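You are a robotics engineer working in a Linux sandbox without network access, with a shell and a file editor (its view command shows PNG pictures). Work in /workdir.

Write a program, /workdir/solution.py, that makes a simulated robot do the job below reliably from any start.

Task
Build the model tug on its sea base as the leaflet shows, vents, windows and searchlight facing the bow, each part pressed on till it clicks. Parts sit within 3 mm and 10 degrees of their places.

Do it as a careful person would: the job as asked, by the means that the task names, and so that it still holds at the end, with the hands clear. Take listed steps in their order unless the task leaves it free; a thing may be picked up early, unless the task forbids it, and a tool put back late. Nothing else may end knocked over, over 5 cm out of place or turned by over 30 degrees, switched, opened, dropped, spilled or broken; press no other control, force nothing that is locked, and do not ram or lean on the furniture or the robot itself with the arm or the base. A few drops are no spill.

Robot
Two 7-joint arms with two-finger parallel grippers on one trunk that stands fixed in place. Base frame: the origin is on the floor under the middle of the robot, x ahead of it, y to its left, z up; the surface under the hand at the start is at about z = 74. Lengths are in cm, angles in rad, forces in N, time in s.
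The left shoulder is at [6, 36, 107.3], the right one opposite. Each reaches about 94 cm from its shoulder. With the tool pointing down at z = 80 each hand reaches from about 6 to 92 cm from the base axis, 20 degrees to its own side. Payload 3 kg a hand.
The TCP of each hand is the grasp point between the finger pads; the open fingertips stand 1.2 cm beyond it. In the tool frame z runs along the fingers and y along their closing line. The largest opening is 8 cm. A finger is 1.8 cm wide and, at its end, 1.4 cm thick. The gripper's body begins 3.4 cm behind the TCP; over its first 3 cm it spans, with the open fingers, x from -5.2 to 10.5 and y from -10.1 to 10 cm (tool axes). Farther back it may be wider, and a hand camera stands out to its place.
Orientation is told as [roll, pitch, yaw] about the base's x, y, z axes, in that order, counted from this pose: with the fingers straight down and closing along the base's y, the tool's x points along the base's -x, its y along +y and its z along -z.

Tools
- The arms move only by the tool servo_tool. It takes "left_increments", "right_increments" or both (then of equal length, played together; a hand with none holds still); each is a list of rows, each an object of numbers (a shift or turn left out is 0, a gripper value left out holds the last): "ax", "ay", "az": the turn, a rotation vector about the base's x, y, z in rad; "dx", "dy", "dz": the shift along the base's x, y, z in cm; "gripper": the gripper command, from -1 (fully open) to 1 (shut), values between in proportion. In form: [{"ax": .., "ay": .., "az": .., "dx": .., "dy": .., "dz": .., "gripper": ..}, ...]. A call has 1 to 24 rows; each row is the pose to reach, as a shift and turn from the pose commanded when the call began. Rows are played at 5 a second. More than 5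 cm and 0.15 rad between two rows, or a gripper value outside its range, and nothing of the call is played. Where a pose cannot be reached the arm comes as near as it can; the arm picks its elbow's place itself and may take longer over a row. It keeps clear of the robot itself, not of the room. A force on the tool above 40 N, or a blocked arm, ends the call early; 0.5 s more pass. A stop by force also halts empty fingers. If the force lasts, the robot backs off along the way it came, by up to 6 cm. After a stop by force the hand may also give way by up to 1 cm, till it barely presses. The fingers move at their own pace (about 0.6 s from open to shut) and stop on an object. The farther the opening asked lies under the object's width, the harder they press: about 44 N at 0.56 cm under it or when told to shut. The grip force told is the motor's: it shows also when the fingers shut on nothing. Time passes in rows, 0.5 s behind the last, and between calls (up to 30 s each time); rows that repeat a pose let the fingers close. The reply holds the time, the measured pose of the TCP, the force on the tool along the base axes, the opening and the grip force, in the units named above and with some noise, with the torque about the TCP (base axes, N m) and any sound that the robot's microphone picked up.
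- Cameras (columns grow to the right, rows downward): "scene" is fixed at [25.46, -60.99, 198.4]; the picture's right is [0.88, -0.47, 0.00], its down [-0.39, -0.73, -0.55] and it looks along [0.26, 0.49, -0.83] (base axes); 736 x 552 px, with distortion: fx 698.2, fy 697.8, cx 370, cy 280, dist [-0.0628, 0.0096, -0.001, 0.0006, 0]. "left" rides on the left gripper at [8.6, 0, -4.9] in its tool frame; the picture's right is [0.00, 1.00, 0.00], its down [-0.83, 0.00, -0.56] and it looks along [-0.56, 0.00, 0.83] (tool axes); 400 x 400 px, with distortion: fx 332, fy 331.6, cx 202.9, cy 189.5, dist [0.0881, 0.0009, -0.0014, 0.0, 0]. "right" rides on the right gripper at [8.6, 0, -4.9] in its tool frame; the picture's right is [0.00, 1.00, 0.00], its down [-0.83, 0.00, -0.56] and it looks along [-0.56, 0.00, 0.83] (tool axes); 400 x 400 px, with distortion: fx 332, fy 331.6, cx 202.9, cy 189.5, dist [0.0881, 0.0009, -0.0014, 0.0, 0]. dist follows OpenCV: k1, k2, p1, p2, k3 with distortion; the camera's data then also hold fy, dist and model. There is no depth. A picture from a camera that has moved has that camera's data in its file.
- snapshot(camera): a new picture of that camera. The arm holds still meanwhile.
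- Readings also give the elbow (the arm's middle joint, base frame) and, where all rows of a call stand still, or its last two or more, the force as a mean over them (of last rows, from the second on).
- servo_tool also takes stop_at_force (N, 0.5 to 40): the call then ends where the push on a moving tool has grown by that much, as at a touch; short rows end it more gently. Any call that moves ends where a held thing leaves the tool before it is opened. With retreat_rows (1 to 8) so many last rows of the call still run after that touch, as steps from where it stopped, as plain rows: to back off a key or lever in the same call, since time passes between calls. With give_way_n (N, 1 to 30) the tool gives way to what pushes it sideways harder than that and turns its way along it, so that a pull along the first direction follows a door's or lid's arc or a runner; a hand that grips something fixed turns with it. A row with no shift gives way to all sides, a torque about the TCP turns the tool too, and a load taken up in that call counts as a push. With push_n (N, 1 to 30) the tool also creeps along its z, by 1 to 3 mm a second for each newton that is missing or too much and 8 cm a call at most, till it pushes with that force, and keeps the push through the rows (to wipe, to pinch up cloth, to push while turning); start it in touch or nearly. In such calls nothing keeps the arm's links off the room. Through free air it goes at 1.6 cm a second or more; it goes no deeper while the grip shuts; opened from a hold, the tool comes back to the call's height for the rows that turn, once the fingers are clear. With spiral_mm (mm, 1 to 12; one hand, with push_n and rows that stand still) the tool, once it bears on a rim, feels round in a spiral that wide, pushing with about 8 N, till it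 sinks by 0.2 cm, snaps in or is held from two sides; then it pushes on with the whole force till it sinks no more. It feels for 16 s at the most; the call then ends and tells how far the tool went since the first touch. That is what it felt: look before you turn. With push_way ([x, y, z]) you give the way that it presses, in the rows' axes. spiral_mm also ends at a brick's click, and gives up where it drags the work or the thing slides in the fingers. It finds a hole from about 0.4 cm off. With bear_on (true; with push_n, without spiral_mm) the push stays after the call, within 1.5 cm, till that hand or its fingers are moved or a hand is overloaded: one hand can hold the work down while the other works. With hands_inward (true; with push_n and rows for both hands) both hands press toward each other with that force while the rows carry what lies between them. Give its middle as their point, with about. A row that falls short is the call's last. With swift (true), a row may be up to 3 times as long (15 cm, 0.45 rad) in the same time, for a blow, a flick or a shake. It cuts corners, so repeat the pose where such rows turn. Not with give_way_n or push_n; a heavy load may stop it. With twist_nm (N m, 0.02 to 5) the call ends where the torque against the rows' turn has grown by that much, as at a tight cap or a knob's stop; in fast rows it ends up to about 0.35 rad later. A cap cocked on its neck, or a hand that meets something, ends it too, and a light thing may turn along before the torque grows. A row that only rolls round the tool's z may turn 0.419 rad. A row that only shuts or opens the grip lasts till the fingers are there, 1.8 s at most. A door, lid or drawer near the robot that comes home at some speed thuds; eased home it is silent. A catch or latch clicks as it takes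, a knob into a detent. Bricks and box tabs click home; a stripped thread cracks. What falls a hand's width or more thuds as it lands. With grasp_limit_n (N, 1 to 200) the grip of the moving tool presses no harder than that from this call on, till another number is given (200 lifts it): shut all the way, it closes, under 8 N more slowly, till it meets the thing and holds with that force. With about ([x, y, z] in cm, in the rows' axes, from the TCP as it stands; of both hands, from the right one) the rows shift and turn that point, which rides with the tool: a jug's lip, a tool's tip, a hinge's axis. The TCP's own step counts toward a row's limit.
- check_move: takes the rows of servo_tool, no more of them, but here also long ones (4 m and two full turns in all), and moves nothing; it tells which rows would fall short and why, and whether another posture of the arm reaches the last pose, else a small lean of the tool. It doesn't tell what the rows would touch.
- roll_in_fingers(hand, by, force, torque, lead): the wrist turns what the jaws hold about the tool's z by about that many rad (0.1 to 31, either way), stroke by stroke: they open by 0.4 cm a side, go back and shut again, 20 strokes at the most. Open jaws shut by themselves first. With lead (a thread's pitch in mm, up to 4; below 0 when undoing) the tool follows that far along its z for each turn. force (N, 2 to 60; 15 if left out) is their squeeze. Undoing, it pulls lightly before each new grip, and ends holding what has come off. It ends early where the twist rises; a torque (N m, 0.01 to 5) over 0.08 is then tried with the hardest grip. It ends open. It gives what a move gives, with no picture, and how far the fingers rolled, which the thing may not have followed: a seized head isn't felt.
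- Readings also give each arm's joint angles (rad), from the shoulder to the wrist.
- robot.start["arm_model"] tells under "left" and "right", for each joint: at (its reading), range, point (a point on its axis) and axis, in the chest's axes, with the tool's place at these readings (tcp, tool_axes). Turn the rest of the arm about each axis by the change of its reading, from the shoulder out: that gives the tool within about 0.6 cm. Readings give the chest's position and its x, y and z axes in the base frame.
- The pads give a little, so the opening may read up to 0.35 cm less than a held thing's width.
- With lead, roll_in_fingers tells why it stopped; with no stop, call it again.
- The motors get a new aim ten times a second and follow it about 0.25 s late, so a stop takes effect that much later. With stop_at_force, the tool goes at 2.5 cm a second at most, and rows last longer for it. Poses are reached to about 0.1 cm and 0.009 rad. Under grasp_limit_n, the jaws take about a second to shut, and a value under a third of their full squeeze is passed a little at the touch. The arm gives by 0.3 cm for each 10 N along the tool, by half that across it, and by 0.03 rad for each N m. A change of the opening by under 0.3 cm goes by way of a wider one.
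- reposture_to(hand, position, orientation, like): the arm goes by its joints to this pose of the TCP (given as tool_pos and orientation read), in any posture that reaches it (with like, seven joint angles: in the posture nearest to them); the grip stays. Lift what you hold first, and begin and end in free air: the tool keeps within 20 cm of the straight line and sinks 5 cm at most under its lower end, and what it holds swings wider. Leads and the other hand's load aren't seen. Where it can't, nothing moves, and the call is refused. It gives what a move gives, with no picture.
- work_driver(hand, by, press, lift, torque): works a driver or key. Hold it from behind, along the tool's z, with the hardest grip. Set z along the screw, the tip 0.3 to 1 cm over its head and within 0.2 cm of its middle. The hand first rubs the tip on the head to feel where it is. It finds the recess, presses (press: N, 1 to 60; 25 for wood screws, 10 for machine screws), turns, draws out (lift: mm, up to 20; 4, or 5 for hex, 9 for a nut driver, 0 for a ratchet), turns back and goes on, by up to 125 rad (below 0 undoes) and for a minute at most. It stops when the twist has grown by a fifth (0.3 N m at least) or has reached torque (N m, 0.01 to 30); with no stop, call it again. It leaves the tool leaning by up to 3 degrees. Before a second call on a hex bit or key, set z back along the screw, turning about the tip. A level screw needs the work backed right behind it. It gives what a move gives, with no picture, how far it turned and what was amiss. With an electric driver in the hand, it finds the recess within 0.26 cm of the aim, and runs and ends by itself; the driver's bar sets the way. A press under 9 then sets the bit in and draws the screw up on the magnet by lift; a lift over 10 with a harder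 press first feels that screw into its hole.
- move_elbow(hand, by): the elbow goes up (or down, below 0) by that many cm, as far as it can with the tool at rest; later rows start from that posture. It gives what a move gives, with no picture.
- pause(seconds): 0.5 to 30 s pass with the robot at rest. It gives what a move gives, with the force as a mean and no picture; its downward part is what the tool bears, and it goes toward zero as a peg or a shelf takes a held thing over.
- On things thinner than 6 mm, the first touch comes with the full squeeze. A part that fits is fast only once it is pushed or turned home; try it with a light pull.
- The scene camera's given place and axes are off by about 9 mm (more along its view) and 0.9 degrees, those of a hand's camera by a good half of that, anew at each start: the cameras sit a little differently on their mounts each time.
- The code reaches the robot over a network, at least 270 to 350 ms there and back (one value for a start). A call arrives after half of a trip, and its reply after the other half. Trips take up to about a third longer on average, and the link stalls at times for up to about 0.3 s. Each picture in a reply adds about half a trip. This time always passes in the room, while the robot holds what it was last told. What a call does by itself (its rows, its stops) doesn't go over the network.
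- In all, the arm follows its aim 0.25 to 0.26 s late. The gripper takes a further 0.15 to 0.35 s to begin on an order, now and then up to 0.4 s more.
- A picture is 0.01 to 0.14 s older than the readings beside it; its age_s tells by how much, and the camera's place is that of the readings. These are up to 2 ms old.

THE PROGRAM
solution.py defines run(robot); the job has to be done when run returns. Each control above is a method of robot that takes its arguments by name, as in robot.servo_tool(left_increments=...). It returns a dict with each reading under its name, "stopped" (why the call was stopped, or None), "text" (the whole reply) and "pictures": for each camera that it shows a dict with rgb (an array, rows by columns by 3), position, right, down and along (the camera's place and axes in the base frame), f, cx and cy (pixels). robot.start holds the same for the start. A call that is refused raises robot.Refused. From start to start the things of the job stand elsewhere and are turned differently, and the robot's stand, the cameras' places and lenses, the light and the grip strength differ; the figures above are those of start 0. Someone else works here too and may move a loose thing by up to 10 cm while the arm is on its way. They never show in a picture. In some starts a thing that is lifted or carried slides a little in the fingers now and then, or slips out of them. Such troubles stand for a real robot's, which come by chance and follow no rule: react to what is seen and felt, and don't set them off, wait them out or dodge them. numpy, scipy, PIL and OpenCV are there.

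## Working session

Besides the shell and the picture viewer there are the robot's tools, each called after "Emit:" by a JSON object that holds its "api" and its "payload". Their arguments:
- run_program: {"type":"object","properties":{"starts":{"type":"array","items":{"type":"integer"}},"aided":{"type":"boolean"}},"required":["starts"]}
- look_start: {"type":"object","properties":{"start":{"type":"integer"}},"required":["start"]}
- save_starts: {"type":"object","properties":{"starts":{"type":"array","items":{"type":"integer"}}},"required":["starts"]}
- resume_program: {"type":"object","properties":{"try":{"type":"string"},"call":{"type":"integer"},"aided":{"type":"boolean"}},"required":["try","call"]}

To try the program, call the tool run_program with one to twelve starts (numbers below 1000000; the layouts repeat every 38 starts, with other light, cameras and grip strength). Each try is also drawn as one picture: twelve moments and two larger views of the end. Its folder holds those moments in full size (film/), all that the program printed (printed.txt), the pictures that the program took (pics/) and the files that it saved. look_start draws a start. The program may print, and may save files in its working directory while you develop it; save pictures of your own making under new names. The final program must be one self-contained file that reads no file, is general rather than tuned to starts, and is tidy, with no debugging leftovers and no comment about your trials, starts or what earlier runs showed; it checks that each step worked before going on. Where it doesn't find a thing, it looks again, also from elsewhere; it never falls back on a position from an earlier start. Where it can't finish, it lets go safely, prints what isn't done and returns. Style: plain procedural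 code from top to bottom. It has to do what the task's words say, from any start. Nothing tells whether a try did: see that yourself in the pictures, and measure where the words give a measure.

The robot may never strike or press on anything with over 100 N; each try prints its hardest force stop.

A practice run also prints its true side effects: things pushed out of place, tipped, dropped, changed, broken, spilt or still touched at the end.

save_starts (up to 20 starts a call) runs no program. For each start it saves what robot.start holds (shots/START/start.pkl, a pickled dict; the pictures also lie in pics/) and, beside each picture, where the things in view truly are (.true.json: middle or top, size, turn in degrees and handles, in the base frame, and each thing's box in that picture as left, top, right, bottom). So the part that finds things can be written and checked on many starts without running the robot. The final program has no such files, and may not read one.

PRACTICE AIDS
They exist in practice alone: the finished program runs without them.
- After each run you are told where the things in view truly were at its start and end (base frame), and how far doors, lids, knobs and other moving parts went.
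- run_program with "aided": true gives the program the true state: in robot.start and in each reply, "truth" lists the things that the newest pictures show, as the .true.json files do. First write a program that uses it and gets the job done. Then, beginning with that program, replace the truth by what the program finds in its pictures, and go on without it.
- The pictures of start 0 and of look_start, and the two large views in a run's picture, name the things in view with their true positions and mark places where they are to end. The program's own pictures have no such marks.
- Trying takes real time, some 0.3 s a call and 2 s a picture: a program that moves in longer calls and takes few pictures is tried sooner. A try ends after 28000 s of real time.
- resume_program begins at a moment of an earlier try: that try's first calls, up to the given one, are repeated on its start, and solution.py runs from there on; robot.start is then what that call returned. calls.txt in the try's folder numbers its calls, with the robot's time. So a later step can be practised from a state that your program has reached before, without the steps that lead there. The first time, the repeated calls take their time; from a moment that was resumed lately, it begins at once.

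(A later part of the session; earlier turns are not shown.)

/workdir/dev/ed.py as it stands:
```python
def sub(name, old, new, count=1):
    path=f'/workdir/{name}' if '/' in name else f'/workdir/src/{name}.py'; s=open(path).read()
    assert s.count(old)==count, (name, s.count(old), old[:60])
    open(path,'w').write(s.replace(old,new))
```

```bash
cd /workdir && cat src/h_job.py | sed -n 1,420p
```

```text
# ---------------------------------------------------------------- looking round

LOOK_Z = 103.0
SURVEY = [(42, 10, 0.0), (44, 30, 0.0), (52, 10, 0.9), (70, 8, 0.1), (71, 32, -0.1), (60, 38, -1.2)]
# Views from over the table's sides tell how tall the things there are.
OUTLOOKS = [(48, 53, -0.5), (68, 50, -1.35)]
# Ways to look at a point: their cost, how much farther off the camera is, and how much steeper than usual it looks.
SLANTS = [(0, 0, -0.1), (0.1, 0, -0.35), (0.2, 7, -0.25), (0.3, 7, -0.4), (0.4, 0, 0.2), (0.6, 3, 0.45)]
# The certainty from which a part counts as seen; much else looks like the pale ones.
SURE = {kind: 0.24 for kind in GRIPS} | {"deckhouse": 0.45, "vent": 0.35, "roof": 0.38}


def look(hand):
    return read_table(take_view(hand))


def park_pose(hand):
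    return tool_at((38, 44 * SIDE[hand], 105), -0.9 * SIDE[hand])


def park(hand):
    """Takes a hand out of the way, and its arm back to an easy posture. Tells whether it got there."""
    def there():
        return np.linalg.norm(tool_pose(hand)[:3, 3] - pose[:3, 3]) < 2

    pose, key = park_pose(hand), f"{hand}_joint angles"
    if there():
        return True
    if travel(hand, pose, 8) if "others" in job else move(hand, pose, width=8):
        if np.abs(np.subtract(rig["reading"][key], rig["easy"].setdefault(hand, rig["reading"][key]))).max() < 0.6:
            return True
    elif not move(hand, shifted(tool_pose(hand), UP * (LOOK_Z - tool_pose(hand)[2, 3])), stop_at_force=8):
        return False
    try:
        note(rig["robot"].reposture_to(hand=hand, position=pose[:3, 3].tolist(), orientation=[0, 0, -0.9 * SIDE[hand]],
                                       like=rig["easy"].get(hand, rig["start"][key])))
    except rig["robot"].Refused:
        pass
    return there()


def get_ready(hand):
    """Gives an empty hand the work: parks the other one, and this one too if its shoulder is wound up near a stop."""
    job["hand"] = hand
    return park(OTHER[hand]) and (np.abs(rig["reading"][f"{hand}_joint angles"][:3]).max() < 1.6 or park(hand))


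def can_look(hand, pose):
    return reach_to_spare(hand, pose) > 0.5 and (
        "others" not in job or clearances(hand, pose, hand_boxes(8), obstacles()).min() > 1.2)


def look_from(hand, poses):
    """Views from those of the poses that the hand gets to."""
    go, views = travel if "others" in job else move, []
    for pose in poses:
        if park(OTHER[hand]) and can_look(hand, pose):
            if go(hand, pose, width=8) or (park(hand) and go(hand, pose, width=8)):
                views.append(look(hand))
    return views


def look_round(target, distance, hand=None):
    """Views of a point from three sides: from the robot's side, unless the boat hides it from there."""
    hand = hand or ("left" if target[1] > 0 else "right")
    heading, choices, chosen = np.arctan2(*(target - shoulder(hand))[1::-1]), [], []
    for yaw, (cost, farther, pitch) in product(np.arange(-6, 7) * 0.45, SLANTS):
        pose = aimed_at(hand, target, distance + farther, heading + yaw, pitch)
        if can_look(hand, pose):
            choices.append((yaw, cost + 4 * (not can_see(hand, pose, target + 0.3 * UP)), pose))
    for wish in (0, -0.9, 0.9):
        if choices:
            chosen.append(min(choices, key=lambda choice: choice[1] + abs(choice[0] - wish)))
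            choices = [choice for choice in choices if abs(choice[0] - chosen[-1][0]) > 0.2]
    return look_from(hand, [pose for _, _, pose in sorted(chosen, key=first)])


def look_down_on(target, distance, pitches):
    """Views of a point from all round, three from each hand."""
    return [view for hand in HANDS[::-1] for view in look_from(hand, [
        aimed_at(hand, target, distance, wrist_window(hand, target)[0] + SIDE[hand] * yaw, pitch)
        for yaw, pitch in zip((-1.9, 0, 1.9), pitches)])]


def survey(aside=0, viewpoints=SURVEY):
    """Views of the whole table from both hands; aside varies the viewpoints."""
    return [view for hand in HANDS for view in look_from(hand, [
        tool_at((x - 3 * aside, SIDE[hand] * (y + 3 * aside), LOOK_Z), SIDE[hand] * (yaw - 0.3 * aside))
        for x, y, yaw in viewpoints])]


def calibrate(views):
    """Finds the sea base, and on it how each camera truly sits on its hand. Adds its views to the others."""
    guess = guess_base(views)
    if guess is None:
        return None
    views += look_down_on(guess[:3, 3] + 2 * UP, 28, (0.15, 0, 0.15))
    guess, fits = guess_base(views), []
    for yaw in (0, np.pi):
        rig["trim"] = {hand: np.eye(4) for hand in HANDS}
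        fit = fit_pose(MODELS["base"], guess @ upright(0, 0, 0, yaw), views, (), (30, 20, 12, 6, 3, 2), trimmed=HANDS)
        fits.append((*fit, rig["trim"]))
    pose, share, rig["trim"] = max(fits, key=second)
    return pose if share > 0.68 else None


def calibrate_closely(views):
    """Refines the base's pose and the cameras' mounts with close views of the sea from opposite sides."""
    target = carry(job["base"], (7, -1.5, 2.4))
    for hand in HANDS:
        middle, _ = wrist_window(hand, target)
        views = views + look_from(hand, [aimed_at(hand, target, 15, middle + yaw) for yaw in (-1.6, 0, 1.6)])
    job["base"] = fit_pose(MODELS["base"], job["base"], views, scene_without()[1:], (6, 3, 2, 2), trimmed=HANDS)[0]


def lie_near(kind, pose, other):
    return np.linalg.norm(carry(pose - other, MODELS[kind]["middle"])) < 6


def search(part, views, guess=None):
    """Where some views show a part, anywhere or near a guessed pose: (certainty, pose), the best first."""
    kind, middle, others = part["kind"], MODELS[part["kind"]]["middle"], scene_without(part)
    region, hints = ~covered(others[1:], GRID, 0), [job["base"] @ upright(*job["seat"], 0)] * (not part["pressed"])
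    if guess is not None:
        region &= np.linalg.norm(GRID - carry(guess, middle)[:2], axis=2) < 5
        hints.append(guess)
    if part["last"] is None:
        found = search_standing(kind, views, others)
    else:
        found = search_fallen(kind, views, others, region, job["foreign"] & (GRID[..., 0] > TABLE_FRONT + 3), hints)
    return [(certainty, pose) for certainty, pose in found if (guess is None or lie_near(kind, pose, guess))
            and not covered(others[1:2], carry(pose, [middle])[:, :2], 0)[0]]


def map_table():
    """Looks over the table till it knows the base, the leaflet's stand and all else that stands there."""
    views = [read_table(view_of(hand, rig["start"]["pictures"][hand])) for hand in HANDS]
    for attempt in range(3):
        views += survey(attempt)
        job["base"] = calibrate(views)
        job["leaflet"] = None if job["base"] is None else find_leaflet(views, [(job["boat"], job["base"])])
        if job["leaflet"] is not None:
            break
        views = []
    else:
        return False
    for part in sorted(job["loose"], key=lambda part: -MODELS[part["kind"]]["radius"]):
        spot(part, views, search(part, views))
    job["others"] = other_things(views + survey(0, OUTLOOKS), scene_without())
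    taken, seen = carve(views, at_height(GRID, TABLE_Z + 0.6))
    job["foreign"] = cv2.dilate((taken & ~covered(scene_without(), GRID, 2.5)).astype(np.uint8), np.ones((5, 5))) > 0
    bare = (~taken | covered(scene_without()[2:], GRID, 3)) & (seen > 1) & (np.abs(GRID - (67, 0)) < (22, 47)).all(2)
    job["bare"] = cv2.erode(bare.astype(np.uint8), np.ones((15, 15))) > 0
    calibrate_closely(views)
    return True


def spot(part, views, found):
    """Takes the best of what a search found in some views for the part, if it is sure enough, and tells so."""
    kind = part["kind"]
    if found and found[0][0] > SURE[kind]:
        part.update(pose=found[0][1], socket=False,
                    views=views_of(MODELS[kind], found[0][1], views, (job["boat"], job["base"]))[:4])
    return part["pose"] is not None


def sweeps(part):
    """Sets of views in which to seek a part: of where it last was, of the boat and of the whole table."""
    last, middle = part["last"], job["base"][:3, 3] + 3 * UP
    on_boat = last is not None and covered(scene_without()[:1], last[None, :2], 2)[0]
    if on_boat:
        yield look_down_on(middle, 31, (0.25, 0.25, 0.25))
    if last is not None:
        yield look_round(np.r_[last[:2], TABLE_Z], 36)
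    yield survey(0, SURVEY + OUTLOOKS)
    yield survey(1)
    yield look_down_on(middle, 34, (0.4, 0.1, 0.4) if on_boat else (0.25, 0.25, 0.25))
    yield survey(-1)


def seek(part):
    """Looks for a part, however it may lie, and makes sure of it from close by. Tells whether it was found."""
    kind, model = part["kind"], MODELS[part["kind"]]
    for views in sweeps(part):
        found = [pose for certainty, pose in search(part, views) if certainty > 0.4 * SURE[kind]]
        for _ in range(3):
            if not found:
                break
            close = look_round(carry(found[0], model["middle"]), 19 + 1.2 * model["radius"])
            if spot(part, close, search(part, close, found[0])):
                if part["last"] is None:
                    job["others"] = job["others"][~covered([(model, part["pose"])], job["others"][:, :2], 2.5)]
                    job["foreign"] &= ~covered([(model, part["pose"])], GRID, 3.5)
                return True
            found = [pose for pose in found if not lie_near(kind, pose, found[0])]
    return False


def recheck(part, view):
    """Refits a loose part to a close view, and tells whether it is still about where it was."""
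    kind, others, level = part["kind"], scene_without(part), tilt_of(part["pose"]) < 0.01
    if not can_see(view["hand"], view["tool"], carry(part["pose"], MODELS[kind]["middle"]) + 0.5 * UP):
        return True
    pose, share = fit_pose(MODELS[kind], part["pose"], [view], others, WIDE)
    moved = np.linalg.norm((pose - part["pose"])[:3, 3])
    if share < max(0.25, 0.3 + 0.15 * level - 0.1 * len(part["failed"])) or (kind == "hull" and moved > 0.8):
        part.update(last=part["pose"][:3, 3], pose=None)
        return False
    part["views"] = [view] + part["views"] * int(moved < 0.4)
    pose = settle(kind, pose, part["views"], others)[1]
    if kind in ROUND and level:
        pose = upright(*pose[:3, 3], yaw_of(part["pose"]))
    change, part["pose"] = inverse(part["pose"]) @ pose, pose
    return np.linalg.norm(change[:3, 3]) < 0.8 and np.linalg.norm(turn_vector(change)) < 0.2


def fit_boat(pose, views, others=(), reaches=(9, 4, 2, 2)):
    return fit_pose(job["boat"], pose, views, [*scene_without()[1:], *others], reaches, (1, 1, 1e-4, 1e-5, 1e-5, 0.1))


def refit_boat(views, others=()):
    """Refits the boat to some views, and tells whether they show it about where it was."""
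    pose, share = fit_boat(job["base"], views, others)
    shown = share > (0.3 if np.linalg.norm((pose - job["base"])[:3, 3]) < 0.25 else 0.5)
    if shown:
        job["base"] = pose
    return shown


def find_boat(hand):
    """Looks for the boat round where it last was, and tells whether it is there."""
    for distance in (40, 46):
        views = look_round(job["base"][:3, 3], distance, hand)
        guess = guess_base(views, 12)
        starts = [job["base"]] + ([] if guess is None else [guess @ upright(0, 0, 0, yaw) for yaw in (0, np.pi)])
        pose, share = max((fit_boat(start, views, (), (30, 20, 12, 6, 3, 2)) for start in starts), key=second)
        if share > 0.55:
            job["base"] = pose
            return True
    return False


# ---------------------------------------------------------------- handling a part

# How far a part may have moved as the fingers shut on it, and since: across them, along their closing line and up.
SHUTTING = (0.15, 0.15, 0.02, 0.003, 0.003, 0.02)
SLIDING = (0.02, 0.05, 0.4, 0.005, 0.02, 0.01)


def refit_held(part, view, doubt):
    """Refits how a part lies in the fingers, if the view shows it well enough."""
    kind, fits = part["kind"], []
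    # In the hand's shade the grey roof may look brighter or darker than what lies behind it.
    view = dict(view, either_way=kind == "roof")
    for slide in (0, 0.35, 0.7) if doubt is SLIDING else (0,):
        pose, share = fit_pose(MODELS[kind], shifted(view["tool"] @ part["held"], -slide * UP), [view],
                               scene_without(part), (12, 6, 3, 2), (*doubt[:5], 1e-4 if kind in ROUND else doubt[5]),
                               turn(UP * yaw_of(view["tool"])))
        fits.append((share - 0.1 * slide, pose))
    share, pose = max(fits, key=first)
    if share > 0.42:
        part["held"] = inverse(view["tool"]) @ pose


def back_off(hand, width, nudge=0):
    """Opens the fingers and draws them back along themselves, after a nudge to the side to which the hand leans."""
    set_opening(hand, min(width, 8))
    if nudge:
        move(hand, shifted(tool_pose(hand), -nudge * tool_pose(hand)[:3, 2] * (1, 1, 0)), pace=0.06, stop_at_force=4)
    move(hand, shifted(tool_pose(hand), -3.5 * tool_pose(hand)[:3, 2]), pace=0.3)


def grasp(part, plan):
    """Shuts the fingers on a part by a planned grip, after a last close look. Tells whether they have it."""
    hand, grip, wide, tool = plan["hand"], plan["grip"], plan["width"] + GAP, part["pose"] @ plan["grip"]
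    top = cloud(MODELS[part["kind"]], part["pose"])[:, 2].max() - tool[2, 3]
    before = [tool @ pose_of((0, 0, back)) for back in np.linspace((top + 3.5) / tool[2, 2], -3, 4)]
    if get_ready(hand) and travel(hand, max(before, key=lambda pose: reach_to_spare(hand, pose) > 0), wide):
        if recheck(part, look(hand)):
            tool = part["pose"] @ grip
            if (move(hand, tool @ pose_of((0, 0, -0.8)), stop_at_force=6)
                    and move(hand, tool, pace=0.07, stop_at_force=6)):
                set_opening(hand, 0, grasp_limit_n=200)
                if holds(hand, plan):
                    return True
            back_off(hand, wide)
        elif part["pose"] is not None:
            return False
    part["failed"].append((hand, tool))
    park(hand)
    return False


def pick_up(part, plan):
    """Takes a part and lifts it. Tells whether it is in the hand."""
    hand, origin = plan["hand"], part["pose"]
    if not grasp(part, plan):
        return False
    held = pose_of((inverse(tool_pose(hand)) @ part["pose"])[:3, 3], plan["grip"][:3, :3].T)
    part.update(held=held, width=opening(hand), origin=origin, pose=None)
    if stands(origin):
        refit_held(part, look(hand), SHUTTING)
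    move(hand, shifted(tool_pose(hand), 3 * UP), pace=0.4)
    return holds(hand, part)


def drag(part):
    """Draws a part with the fingertips to where it can be taken. Tells whether it could try."""
    plan = plan_drag(part, obstacles(part))
    if plan is None:
        return False
    hand, tool, way = plan
    if not (get_ready(hand) and travel(hand, shifted(tool, 3 * UP), 0)):
        return False
    move(hand, shifted(tool, 0.3 * UP), pace=0.08, stop_at_force=2)
    push_down(hand, 2)
    rows = rows_from(np.eye(4), [pose_of(share * way) for share in np.linspace(0.05, 1, 20)])
    servo(hand, rows, push_n=6 if part["kind"] in LONG else 2, push_way=[0, 0, -1])
    part.update(pose=None, last=tool_pose(hand)[:3, 3], failed=[], drags=part["drags"] + 1)
    move(hand, shifted(tool_pose(hand), 4 * UP), pace=0.3)
    return True


def socket_yaw(part, view, pose):
    """How the square socket in a round part's underside is turned in the part's frame, or None."""
    square = np.moveaxis(np.mgrid[-2:2:0.025, -2:2:0.025], 0, -1)
    tones, _ = sample(view, "tones", carry(pose, at_height(square, 0)))
    hue = (np.log(SOLIDS[part["kind"]][0][1]) @ TONES)[1:]
    coloured = (tones[..., 1:] @ hue / (hue @ hue) > 0.5).astype(np.uint8)
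    outlines = cv2.findContours(coloured, cv2.RETR_EXTERNAL, cv2.CHAIN_APPROX_NONE)[0]
    if not outlines:
        return None
    face = cv2.fillConvexPoly(np.zeros_like(coloured), cv2.convexHull(max(outlines, key=cv2.contourArea)), 1)
    face = cv2.erode(face, cv2.getStructuringElement(cv2.MORPH_ELLIPSE, (17, 17))) > 0
    if not face.any():
        return None
    dark = face & (tones[..., 0] < np.mean(np.percentile(tones[face, 0], (10, 70))))
    count, patches, stats, _ = cv2.connectedComponentsWithStats(dark.astype(np.uint8))
    if count < 2:
        return None
    hole = square[patches == 1 + stats[1:, cv2.CC_STAT_AREA].argmax()] @ (1, 1j)
    hole -= hole.mean()
    corners = np.sum(hole ** 4) / np.sum(np.abs(hole) ** 4)
    return np.angle(-corners) / 4 if abs(corners) > 0.25 and 0.4 < len(hole) * 0.025 ** 2 < 1.4 else None


def read_socket(hand, part):
    """Shows a round part's underside to the other hand, to learn how its socket is turned. Tells whether it did."""
    for lean in (0.9, 1.25, 1.5):
        plan = holds(hand, part) and not part["socket"] and plan_showing(hand, part, lean)
        if plan and park(OTHER[hand]) and travel(hand, plan[0]):
            if move(hand, plan[1], pace=0.7) and travel(OTHER[hand], plan[2]):
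                yaw = socket_yaw(part, look(OTHER[hand]), tool_pose(hand) @ part["held"])
                if yaw is not None:
                    part.update(held=part["held"] @ upright(0, 0, 0, yaw), socket=True)
            if park(OTHER[hand]):
                move(hand, plan[0], pace=0.7)
    return part["socket"]


def push_down(hand, force):
    """Pushes straight down, giving way to the sides, till something clicks or the tool sinks no more."""
    clicks = rig["heard"].count("snap")
    for _ in range(5):
        height = tool_pose(hand)[2, 3]
        servo(hand, [{}] * 10, push_n=force, push_way=[0, 0, -1], give_way_n=1)
        if rig["heard"].count("snap") > clicks or tool_pose(hand)[2, 3] > height - 0.08:
            break


def let_go(hand, part):
    nudge = 4 * (held_edgewise(part["kind"], part["held"]) and holds(hand, part))
    part.update(held=None, last=tool_pose(hand)[:3, 3])
    back_off(hand, part["width"] + RELEASE_GAP, nudge)


def put_down(hand, part):
    """Lets a held part go on a free place of the table, as upright as the grip allows, or else where it was taken."""
    _, release, fall, stance = best_release(part["kind"], part["held"], part["width"])
    spot_there = plan_rest(hand, part, release, stance)
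    choices = [] if spot_there is None else [(spot_there @ release, spot_there @ stance)]
    for tool, pose in choices + [(part["origin"] @ inverse(part["held"]), part["origin"])]:
        if holds(hand, part) and travel(hand, shifted(tool, HOVER * UP)):
            held = part["held"]
            if stands(part["origin"]):
                refit_held(part, look(hand), SLIDING)
            slid = max(0, (tool @ (held - part["held"]))[2, 3])
            move(hand, shifted(tool, UP * (max(0, slid - fall) + 0.3 * (fall < 0.1))), pace=0.1, stop_at_force=3)
            if fall < 0.1:
                push_down(hand, 2)
            let_go(hand, part)
            if stands(part["origin"]) and tilt_of(pose) < 0.02:
                part.update(pose=upright(*pose[:3, 3], yaw_of(pose)), views=[])
            return
    move(hand, shifted(tool_pose(hand), UP * (TABLE_Z - tool_pose(hand)[2, 3]) * holds(hand, part)), stop_at_force=2)
    let_go(hand, part)


# ---------------------------------------------------------------- pressing parts on

SHIFTS = [(0, 0), (0.15, 0), (-0.15, 0), (0, 0.15), (0, -0.15)]
FARTHER_SHIFTS = [(0.3, 0), (-0.3, 0), (0.2, 0.2), (-0.2, -0.2), (0.2, -0.2), (-0.2, 0.2)]
TWISTS = [0.07, -0.07, 0.14, -0.14]


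def open_joints():
    """How many of the parts on the boat have not been heard to click, or have popped loose since."""
    return len(job["built"]) - rig["heard"].count("snap") + rig["heard"].count("pop")


def offsets_to_try(kind, depths):
    """Shifts and twists with which to feel for a peg. The twists are tried where the part came down deepest."""
    yield from ((shift, 0) for shift in SHIFTS)
    yield from ((min(depths, key=depths.get), twist) for twist in TWISTS if kind not in LONG)
    yield from ((shift, 0) for shift in FARTHER_SHIFTS)


def line_up(hand, part):
```

```bash
cd /workdir && cat src/h_job.py | sed -n 420,640p
```

```text
def line_up(hand, part):
    """Looks at a held part and the boat under it, and tells whether the boat is still about where it was."""
    view = look(hand)
    refit_held(part, view, SLIDING)
    load = [(MODELS[part["kind"]], view["tool"] @ part["held"])]
    if part["kind"] not in LONG and refit_boat([view], load):
        return True
    load.append((hand_model(opening(hand)), view["tool"]))
    pose, share = fit_boat(job["base"], [look(OTHER[hand])], load)
    return share > 0.4 and np.linalg.norm((pose - job["base"])[:3, 3]) < 1


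def press_on(hand, part, place):
    """Lines a held part up over its place on the boat and pushes it onto its peg. Tells whether it went on."""
    def over(height, shift=(0, 0), twist=0.0):
        tool = shifted(job["base"] @ place @ upright(0, 0, 0, twist), height * UP) @ inverse(part["held"])
        return shifted(tool, turn(UP * yaw_of(tool)) @ (*shift, 0))

    def height():
        return tool_pose(hand)[2, 3] - over(0)[2, 3]

    def clicked():
        return rig["heard"].count("snap") > clicks and (all_closed or height() < clear - 0.35)

    def goes_on(shift, twist):
        if kind == "roof":
            # Clicked home while held, the roof would jerk the wheelhouse loose: fingertips press it on later.
            move(hand, over(0.28, shift, twist), pace=0.01, give_way_n=1, stop_at_force=3)
            return height() < 0.43
        push_down(hand, force)
        if kind in LONG and height() > 0.3 and not clicked():
            servo(hand, [{}] * 6, push_n=force + 4, push_way=[0, 0, -1], spiral_mm=3)
        elif height() < clear - 0.55 and not clicked():
            push_down(hand, 1.5 * force)
        return height() < 0.25

    kind, depths, clicks, all_closed = part["kind"], {}, rig["heard"].count("snap"), open_joints() <= 0
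    force, clear = PUSH.get(kind, LIGHT_PUSH), PEG_HEIGHTS[kind] + 0.3
    for found_anew in (False, True):
        if not (park(OTHER[hand]) and travel(hand, over(HOVER))):
            return clicked()
        if line_up(hand, part) or found_anew:
            break
        if not find_boat(OTHER[hand]):
            return False
    for shift, twist in offsets_to_try(kind, depths):
        arrived = holds(hand, part) and move(hand, over(clear, shift, twist), pace=0.15, stop_at_force=4)
        if (arrived and goes_on(shift, twist)) or clicked():
            return True
        if not arrived:
            break
        depths[shift] = min(height(), depths.get(shift, np.inf))
        move(hand, shifted(tool_pose(hand), (clear - height()) * UP), pace=0.15)
    move(hand, shifted(tool_pose(hand), 1.5 * UP), pace=0.3)
    return False


def set_built(built):
    job["built"] = built
    job["boat"] = make_model(SOLIDS["base"] + [(carry(place, points), colour) for kind, place in built
                                               for points, colour in SOLIDS[kind]])


def count_as_built(part, place):
    set_built([*job["built"], (part["kind"], place)])
    job["loose"] = [other for other in job["loose"] if other is not part]


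def dropped_onto_peg(part):
    """Whether a loose part sits on its own peg, so that it only has to be pressed."""
    offset, count = inverse(job["base"] @ upright(*job["seat"], 0)) @ part["pose"], SYMMETRY.get(part["kind"], 1)
    twist = 0 if part["kind"] in ROUND else abs(wrap(count * yaw_of(offset))) / count
    return np.linalg.norm(offset[:3, 3]) < 0.35 and tilt_of(offset) < 0.1 and twist < 0.2 and not part["pressed"]


def seat_part(hand, part):
    """Seats a held part and lets it go, unless there is too little room for the hand. Tells whether it is on."""
    for _ in range(2):
        if part["kind"] in ROUND and not (part["socket"] or read_socket(hand, part)):
            break
        cost, place = best_seat(hand, part["held"], part["kind"], part["width"], obstacles(part))
        if cost > job["tightest"] + 1 or not holds(hand, part):
            break
        if press_on(hand, part, place):
            let_go(hand, part)
            count_as_built(part, place)
            return True
        part.update(socket=False, tried=True)
    return False


def fit_part(kind):
    """Brings a loose part of a kind to its seat, with as many new tries as it needs. Tells whether it is on."""
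    part = min((part for part in job["loose"] if part["kind"] == kind),
               key=lambda part: (part["pose"] is None, part["last"] is None))
    for job["tightest"] in (4, 6, 8, 10):
        by_detour = REGRIP + next_grips(dict(part, socket=True), np.eye(4), obstacles(part))[0][0]
        if by_detour < HOPELESS:
            break
    for _ in range(24):
        if part["baffled"] > 2 or (part["pose"] is None and not seek(part)):
            return False
        if dropped_onto_peg(part):
            count_as_built(part, upright(*job["seat"], 0))
            return True
        standing = stands(part["pose"])
        plan = best_grip(part, part["pose"], grips_for(kind, part["pose"]), obstacles(part), standing * by_detour)
        dearest = (9 if kind in LONG and standing else 40 if kind in ROUND else 21) + 3 * part["drags"]
        if (plan is None or plan["cost"] > dearest or len(part["failed"]) > 2) and drag(part):
            continue
        if plan is None:
            job["foreign"] |= covered([(MODELS[kind], part["pose"])], GRID, 2)
            part.update(pose=None, baffled=part["baffled"] + 1)
            continue
        hand = plan["hand"]
        if kind in LONG and standing:
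            yaw = coordinates(hand, job["base"] @ upright(*job["seat"], 0) @ plan["grip"])[3]
            views = look_from(hand, [aimed_at(hand, carry(job["base"], job["seat"]), 20, yaw)])
            if not (refit_boat(views) or find_boat(hand)):
                return False
        if pick_up(part, plan) and standing:
            if seat_part(hand, part):
                return True
            job["tightest"] += holds(hand, part)
        if part["held"] is not None and holds(hand, part):
            put_down(hand, part)
            if part.pop("tried", False) or not standing:
                part.update(pose=None, in_vain=[*part["in_vain"], (hand, plan["grip"])])
        elif part["held"] is not None:
            let_go(hand, part)
    return False


def touch(kind, place, factor):
    """Presses on a part of the boat with the fingertips. Gives how much too high it stands (0 if not reached)."""
    pinching = kind == "wheelhouse" and any(other == "roof" for other, _ in job["built"])
    plan = plan_touch(kind, place, PINCH if pinching else TOUCHES[kind])
    if plan is None:
        return 0
    hand, tool, width = plan
    over = shifted(tool, (3.6 if pinching else 2.2) * UP)
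    if not (get_ready(hand) and travel(hand, over, width)):
        return 0
    arrived = move(hand, tool if pinching else shifted(tool, 0.45 * UP), pace=0.08, stop_at_force=2)
    if pinching and arrived:
        servo(hand, rows_from(np.eye(4), [np.eye(4)] * 8, 0), grasp_limit_n=15, give_way_n=1)
    push_down(hand, factor * PUSH.get(kind, LIGHT_PUSH))
    height = tool_pose(hand)[2, 3] - tool[2, 3]
    if pinching:
        set_opening(hand, width)
    move(hand, shifted(tool_pose(hand), (over[2, 3] + 0.3 - tool_pose(hand)[2, 3]) * UP), pace=0.3)
    return 0 if pinching else height


def loose_part(kind, last=None):
    """What is known of a loose part. One that comes with a last place has been pressed on there in vain."""
    return dict(kind=kind, pose=None, last=last, held=None, socket=False, failed=[], in_vain=[], baffled=0, drags=0,
                pressed=last is not None)


def close_joints(allowed):
    """Presses on the boat's parts till no more joints are open than allowed: first on the newest and on those that
    carry others. A part that turns out not to sit on its peg counts as loose again."""
    entries = job["built"][::-1]
    likely = [k for k, (kind, _) in enumerate(entries) if k == 0 or kind in CARRIERS]
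    for group in (likely, [k for k in range(len(entries)) if k not in likely]):
        for factor, k in product((1, 1.5), group):
            kind, place = entries[k]
            if open_joints() <= allowed:
                return
            if abs(touch(kind, place, factor)) > 0.4 and open_joints() > allowed and (k == 0 or kind not in CARRIERS):
                set_built([entry for entry in job["built"] if entry is not entries[k]])
                job["loose"].append(loose_part(kind, (job["base"] @ place)[:3, 3]))
                return


# ---------------------------------------------------------------- the job

def steps_left():
    return [step for step in STEPS if not any(np.allclose(place[:3, 3], step[2]) for _, place in job["built"])]


def build():
    """Fits the parts in the leaflet's order, and sees to it that each joint has clicked."""
    for _ in range(2 * len(STEPS)):
        _, kind, job["seat"] = steps_left()[0]
        still_open = max(0, open_joints())
        if not fit_part(kind):
            return
        close_joints(still_open)
        if not steps_left():
            close_joints(0)
        if not steps_left():
            return


def run(robot):
    rig.update(robot=robot, start=robot.start, reading={}, pose={}, heard=[], table={}, easy={},
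               trim={hand: np.eye(4) for hand in HANDS})
    note(robot.start)
    rig["mount"] = {hand: inverse(tool_pose(hand)) @ camera_frame(robot.start["pictures"][hand]) for hand in HANDS}
    job.clear()
    job.update(hand=None, seat=STEPS[0][2], loose=[loose_part(kind) for _, kind, _ in STEPS])
    set_built([])
    if not map_table():
        print("Not done: the sea base or the leaflet was not found.")
        return
    try:
        build()
    except robot.Refused as refusal:
        print("The robot refused a move:", refusal)
        if load_of(job["hand"]):
            put_down(job["hand"], load_of(job["hand"]))
    for hand in HANDS:
        park(hand)
    if steps_left():
        print("Not done:", ", ".join(name for name, _, _ in steps_left()))
    elif open_joints() > 0:
        print("Not done: a joint has not clicked.")
```

```bash
cd /workdir && cp -r src src_044 && python3 - <<'E'
exec(open('/workdir/dev/ed.py').read())
sub('h_job', "np.mean(np.percentile(tones[face, 0], (10, 70)))", "np.median(tones[face, 0]) - 0.15")
E
awk 'length>120' src/*.py; cat build.sh; cat dev/tail.py | head -120
```

```text
#!/bin/bash
# build.sh [dev [LIMIT [DROPS]]]: joins src/*.py into solution.py; with "dev" the logging tail is added
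cd /workdir; cat src/*.py > solution.py
[ "$1" = dev ] && { printf '\n\n_LIMIT = %s\n_DROPS = dict(%s)\n' "${2:-1600}" "$3"; cat dev/tail.py; } >> solution.py
python3 -c "exec(open('solution.py').read())" && wc -l solution.py


# ================================================================ development only
import pickle as _pk, time as _time, traceback as _tb, sys as _sys
np.set_printoptions(precision=2, suppress=True, linewidth=200)
_LOG, _TXT, _DEPTH, _TRUTH, _N = [], [], [0], {}, [0]
_KIND = {'model sea base': 'base', 'model hull': 'hull', 'deckhouse': 'deckhouse', 'wheelhouse': 'wheelhouse', 'wheelhouse roof': 'roof', 'cowl vent': 'vent', 'model smokestack': 'smokestack', 'lifeboat': 'lifeboat', 'model winch': 'winch', 'model mast': 'mast', 'model buoy': 'buoy'}
def _say(*a): _TXT.append(f"{_N[0]:3d} {_T[0]:5.0f} " + " " * _DEPTH[0] + " ".join(str(x) for x in a))
_T = [0.0]
def _p(pose): return "None" if pose is None else f"{pose[:3, 3]} y{np.degrees(yaw_of(pose)):.1f} t{np.degrees(tilt_of(pose)):.1f}"
def _tool(h, pose): c = coordinates(h, pose); return f"{c[:3]} y{np.degrees(c[3]):.0f} l{np.degrees(c[4:6]).round(0)}"
def _true(kind, pose):
    ts = [t for t in _TRUTH.get("now") or [] if _KIND.get(t["name"]) == kind]
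    if not ts or pose is None: return ""
    m = carry(pose, MODELS[kind]["middle"]); t = min(ts, key=lambda t: np.linalg.norm(m - t["centre"])); n = SYMMETRY.get(kind, 1)
    return f"| err {m - t['centre']} y{np.degrees(wrap(n * (yaw_of(pose) - np.radians(t['yaw']))) / n):.1f} tilt {t['tilt']}"
class _Robot:
    def __init__(s, r): s.r = r; s.start = r.start; s.Refused = r.Refused
    def __getattr__(s, name):
        def call(**kw):
            _N[0] += 1
            if _T[0] > _LIMIT: raise TimeoutError("dev limit")
            out = getattr(s.r, name)(**kw)
            _T[0] = out.get("time_s", _T[0])
            if name == "snapshot":
                _TRUTH["now"] = out.get("truth")
                if "heard" in out["text"]: _say("  > snapshot", out["text"][:200])
            if name != "snapshot":
                extra = [l[:150] for l in out["text"].split("\n") if not l.startswith(("left", "right", "time", "chest", "stops so"))]
                h = "left" if "left_increments" in kw or kw.get("hand") == "left" else "right"
                opts = {k: v for k, v in kw.items() if "increments" not in k and k not in ("push_way", "give_way_n", "like", "position", "orientation")}
                extra = [l for l in extra if not l.startswith("hardest")]
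                if extra or out.get("stopped"):
                    _say("  >", name[:5], h[0], opts, out.get(h + "_tool_pos"), "F", out.get(h + "_wrist_force"), "w", out.get(h + "_gripper_width"), out.get("stopped") or "", extra)
            return out
        return call
def _state():
    return dict(base=job.get("base"), leaflet=job.get("leaflet"), built=len(STEPS) - len(job["loose"]), parts=list(job["built"]),
                loose=[{k: v for k, v in p.items() if k != "views"} for p in job["loose"]])
_take = take_view
def take_view(hand):
    v = _take(hand); f = _sys._getframe(2); tag = []
    while f and len(tag) < 3:
        if f.f_code.co_name not in ("look", "wrapped", "look_from", "<listcomp>"): tag.append(f.f_code.co_name)
        f = f.f_back
    _LOG.append(dict(v, tag=" ".join(tag[:1]), call=_N[0], truth=_TRUTH.get("now"), state=_state(), q=rig["reading"][hand + "_joint angles"])); v["n"] = len(_LOG) - 1
    return v
def _wrap(name, before=None, after=None):
    if name not in globals(): return
    fn = globals()[name]
    def wrapped(*a, **k):
        if before: _say(name, before(*a, **k))
        _DEPTH[0] += 1
        try: out = fn(*a, **k)
        finally: _DEPTH[0] -= 1
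        if after:
            text = after(out, *a, **k)
            if text is not None: _say(name, "->", text)
        return out
    globals()[name] = wrapped
_SH = [0, 0]
_wrap("fit_pose", after=lambda o, *a, **k: _SH.__setitem__(0, round(o[1], 2)))
_wrap("settle", after=lambda o, *a, **k: _SH.__setitem__(1, round(o[0], 2)))
_wrap("plan_showing", after=lambda o, h, *a: o and f"{_tool(h, o[1])} / {_tool(OTHER[h], o[2])}" or "None")
_wrap("dropped_onto_peg", after=lambda o, *a: o or None)
_wrap("search", after=lambda o, part, *a, **k: f"{part['kind']} " + " ".join(f"{c:.2f}{p[:3, 3].round(0)}t{np.degrees(tilt_of(p)):.0f}" for c, p in o[:3]))
_wrap("calibrate", after=lambda o, v: f"{_p(o)} {[(rig['trim'][h][:3, 3], turn_vector(rig['trim'][h]) * 100) for h in HANDS]}")
_wrap("find_leaflet", after=lambda o, *a: _p(o))
_wrap("fit_part", before=lambda kind, *a: f"=========== {kind}", after=lambda o, *a: o)
_wrap("seek", before=lambda part: part["kind"], after=lambda o, part: f"{_p(part['pose'])} {_true(part['kind'], part['pose'])}")
_wrap("grasp", before=lambda part, o, *a: f"{_p(part['pose'])} {o['hand']} cost {o['cost']:.1f} w{o['width']:.2f} {_tool(o['hand'], part['pose'] @ o['grip'])}", after=lambda r, part, o, *a: None if r else f"False w{opening(o['hand'])}")
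_wrap("plan_drag", after=lambda o, part, *a: o and f"{o[0]} {_tool(o[0], o[1])} way {o[2]}" or "None")
_wrap("calibrate_closely", after=lambda o, v: f"{_SH[0]} {_p(job['base'])} {_true('base', job['base'])} {[(rig['trim'][h][:3, 3], turn_vector(rig['trim'][h]) * 100) for h in HANDS]}")
_wrap("touch", after=lambda o, kind, *a: f"{kind} {o if o is None else round(o, 2)} open {open_joints()}")
_wrap("find_boat", after=lambda o, *a: f"{o} {_SH[0]} {_p(job['base'])}")
_wrap("line_up", after=lambda o, h, part: None if o and part["kind"] not in LONG else f"{o} share {_SH[0]}")
_wrap("plan_rest", after=lambda o, *a: _p(o))
_wrap("recheck", after=lambda o, part, v: f"{o} #{v['n']} share {_SH[0]} cert {_SH[1]} {_p(part['pose'])} {_true(part['kind'], part['pose'])}")
_wrap("fit_pose", after=lambda o, *a, **k: _SH.append(round(o[1], 2)))
_wrap("refit_held", after=lambda o, part, v, d: f"#{v['n']} share {_SH[-3:] if d is SLIDING else _SH[0]} w{opening(v['hand'])} {part['held'][:3, 3]} {_true(part['kind'], v['tool'] @ part['held'])}")
_wrap("refit_boat", after=lambda o, vs, *a: f"{o} #{[v['n'] for v in vs]} share {_SH[0]} {_p(job['base'])} {_true('base', job['base'])}")
_wrap("socket_yaw", after=lambda o, part, v, pose: f"#{v['n']} {o if o is None else np.degrees(o).round(1)}")
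_wrap("travel", after=lambda o, h, g, *a, **k: None if o else f"FAILED {h} {_tool(h, g)} at {_tool(h, tool_pose(h))}")
_wrap("move", after=lambda o, h, *g, **k: None if o else f"short {h} {_tool(h, g[-1])} at {_tool(h, tool_pose(h))} q {np.array(rig['reading'][h + '_joint angles'])}")
_wrap("press_on", before=lambda h, part, place: "to " + _tool(h, job["base"] @ place @ inverse(part["held"])), after=lambda o, *a: o)
_wrap("put_down", before=lambda h, part: part["kind"])
_wrap("best_release", after=lambda o, *a: f"cost {o[0]:.1f} lean {np.degrees(tilt_of(o[1][:3, :3] @ TOOL_DOWN)):.0f} fall {o[2]:.1f} lands {np.degrees(tilt_of(o[3])):.0f}" if _sys._getframe(2).f_code.co_name == "put_down" else None)
_wrap("push_down", after=lambda o, h, f: f"{f} z{tool_pose(h)[2, 3]:.2f} {tool_pose(h)[:2, 3]} F{rig['reading'][h + '_wrist_force']} open {open_joints()}")
for _name in globals().get("_EXTRA", ()): _wrap(_name, after=lambda o, *a, **k: o)
# dev slips: the fingers are opened once, at a random row, while a part is carried
_lift, _SLIP = pick_up, {}
def pick_up(part, plan):
    rng = _SLIP.setdefault("rng", np.random.default_rng(int(rig["start"]["left_tool_pos"][0] * 100 + rig["start"]["right_tool_pos"][0] * 1e4) + _DROPS.get("seed", 0)))
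    _SLIP["rows"] = None
    if not part.get("_tried") and rng.random() < _DROPS.get(part["kind"], _DROPS.get("p", 0)):
        _SLIP["rows"] = int(rng.integers(2, 75 if part["kind"] in ROUND else 30))
    part["_tried"] = True
    return _lift(part, plan)
_servo = servo
def servo(hand, rows, **options):
    part = load_of(hand) if "loose" in job else None
    if part and _SLIP.get("rows") is not None and not options.get("push_n") and len(rows) > 2:
        moving = len(rows) - 2
        if _SLIP["rows"] <= moving or "stop_at_force" in options:
            k = max(1, min(_SLIP["rows"], moving)); _SLIP["rows"] = None
            g = float(np.clip(1 - (part["width"] + 1.0) / 4, -1, 1))
            rows = [dict(r, gripper=g) if n >= k - 2 else r for n, r in enumerate(rows[:k + 1])]
            _servo(hand, rows + rows[-1:] * 2); out = dict(_servo(hand, [dict(gripper=1.0)] * 2), stopped="dev slip")
            _say("DEV SLIP", part["kind"], _tool(hand, tool_pose(hand)), "on base", carry(inverse(job["base"]), tool_pose(hand)[:3, 3]), "w", opening(hand)); return out
        _SLIP["rows"] -= moving
    return _servo(hand, rows, **options)
if _DROPS.get("skip"):
    def build():
        skipped = []
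        for _ in range(22):
            left = [s for s in steps_left() if s not in skipped]
            if not left: break
            _, kind, job["seat"] = left[0]; still_open = max(0, open_joints())
            if not fit_part(kind):
                print("FAILED", kind)
```

```bash
cd /workdir && ./build.sh dev 2600 ''
```

```text
2003 solution.py
```

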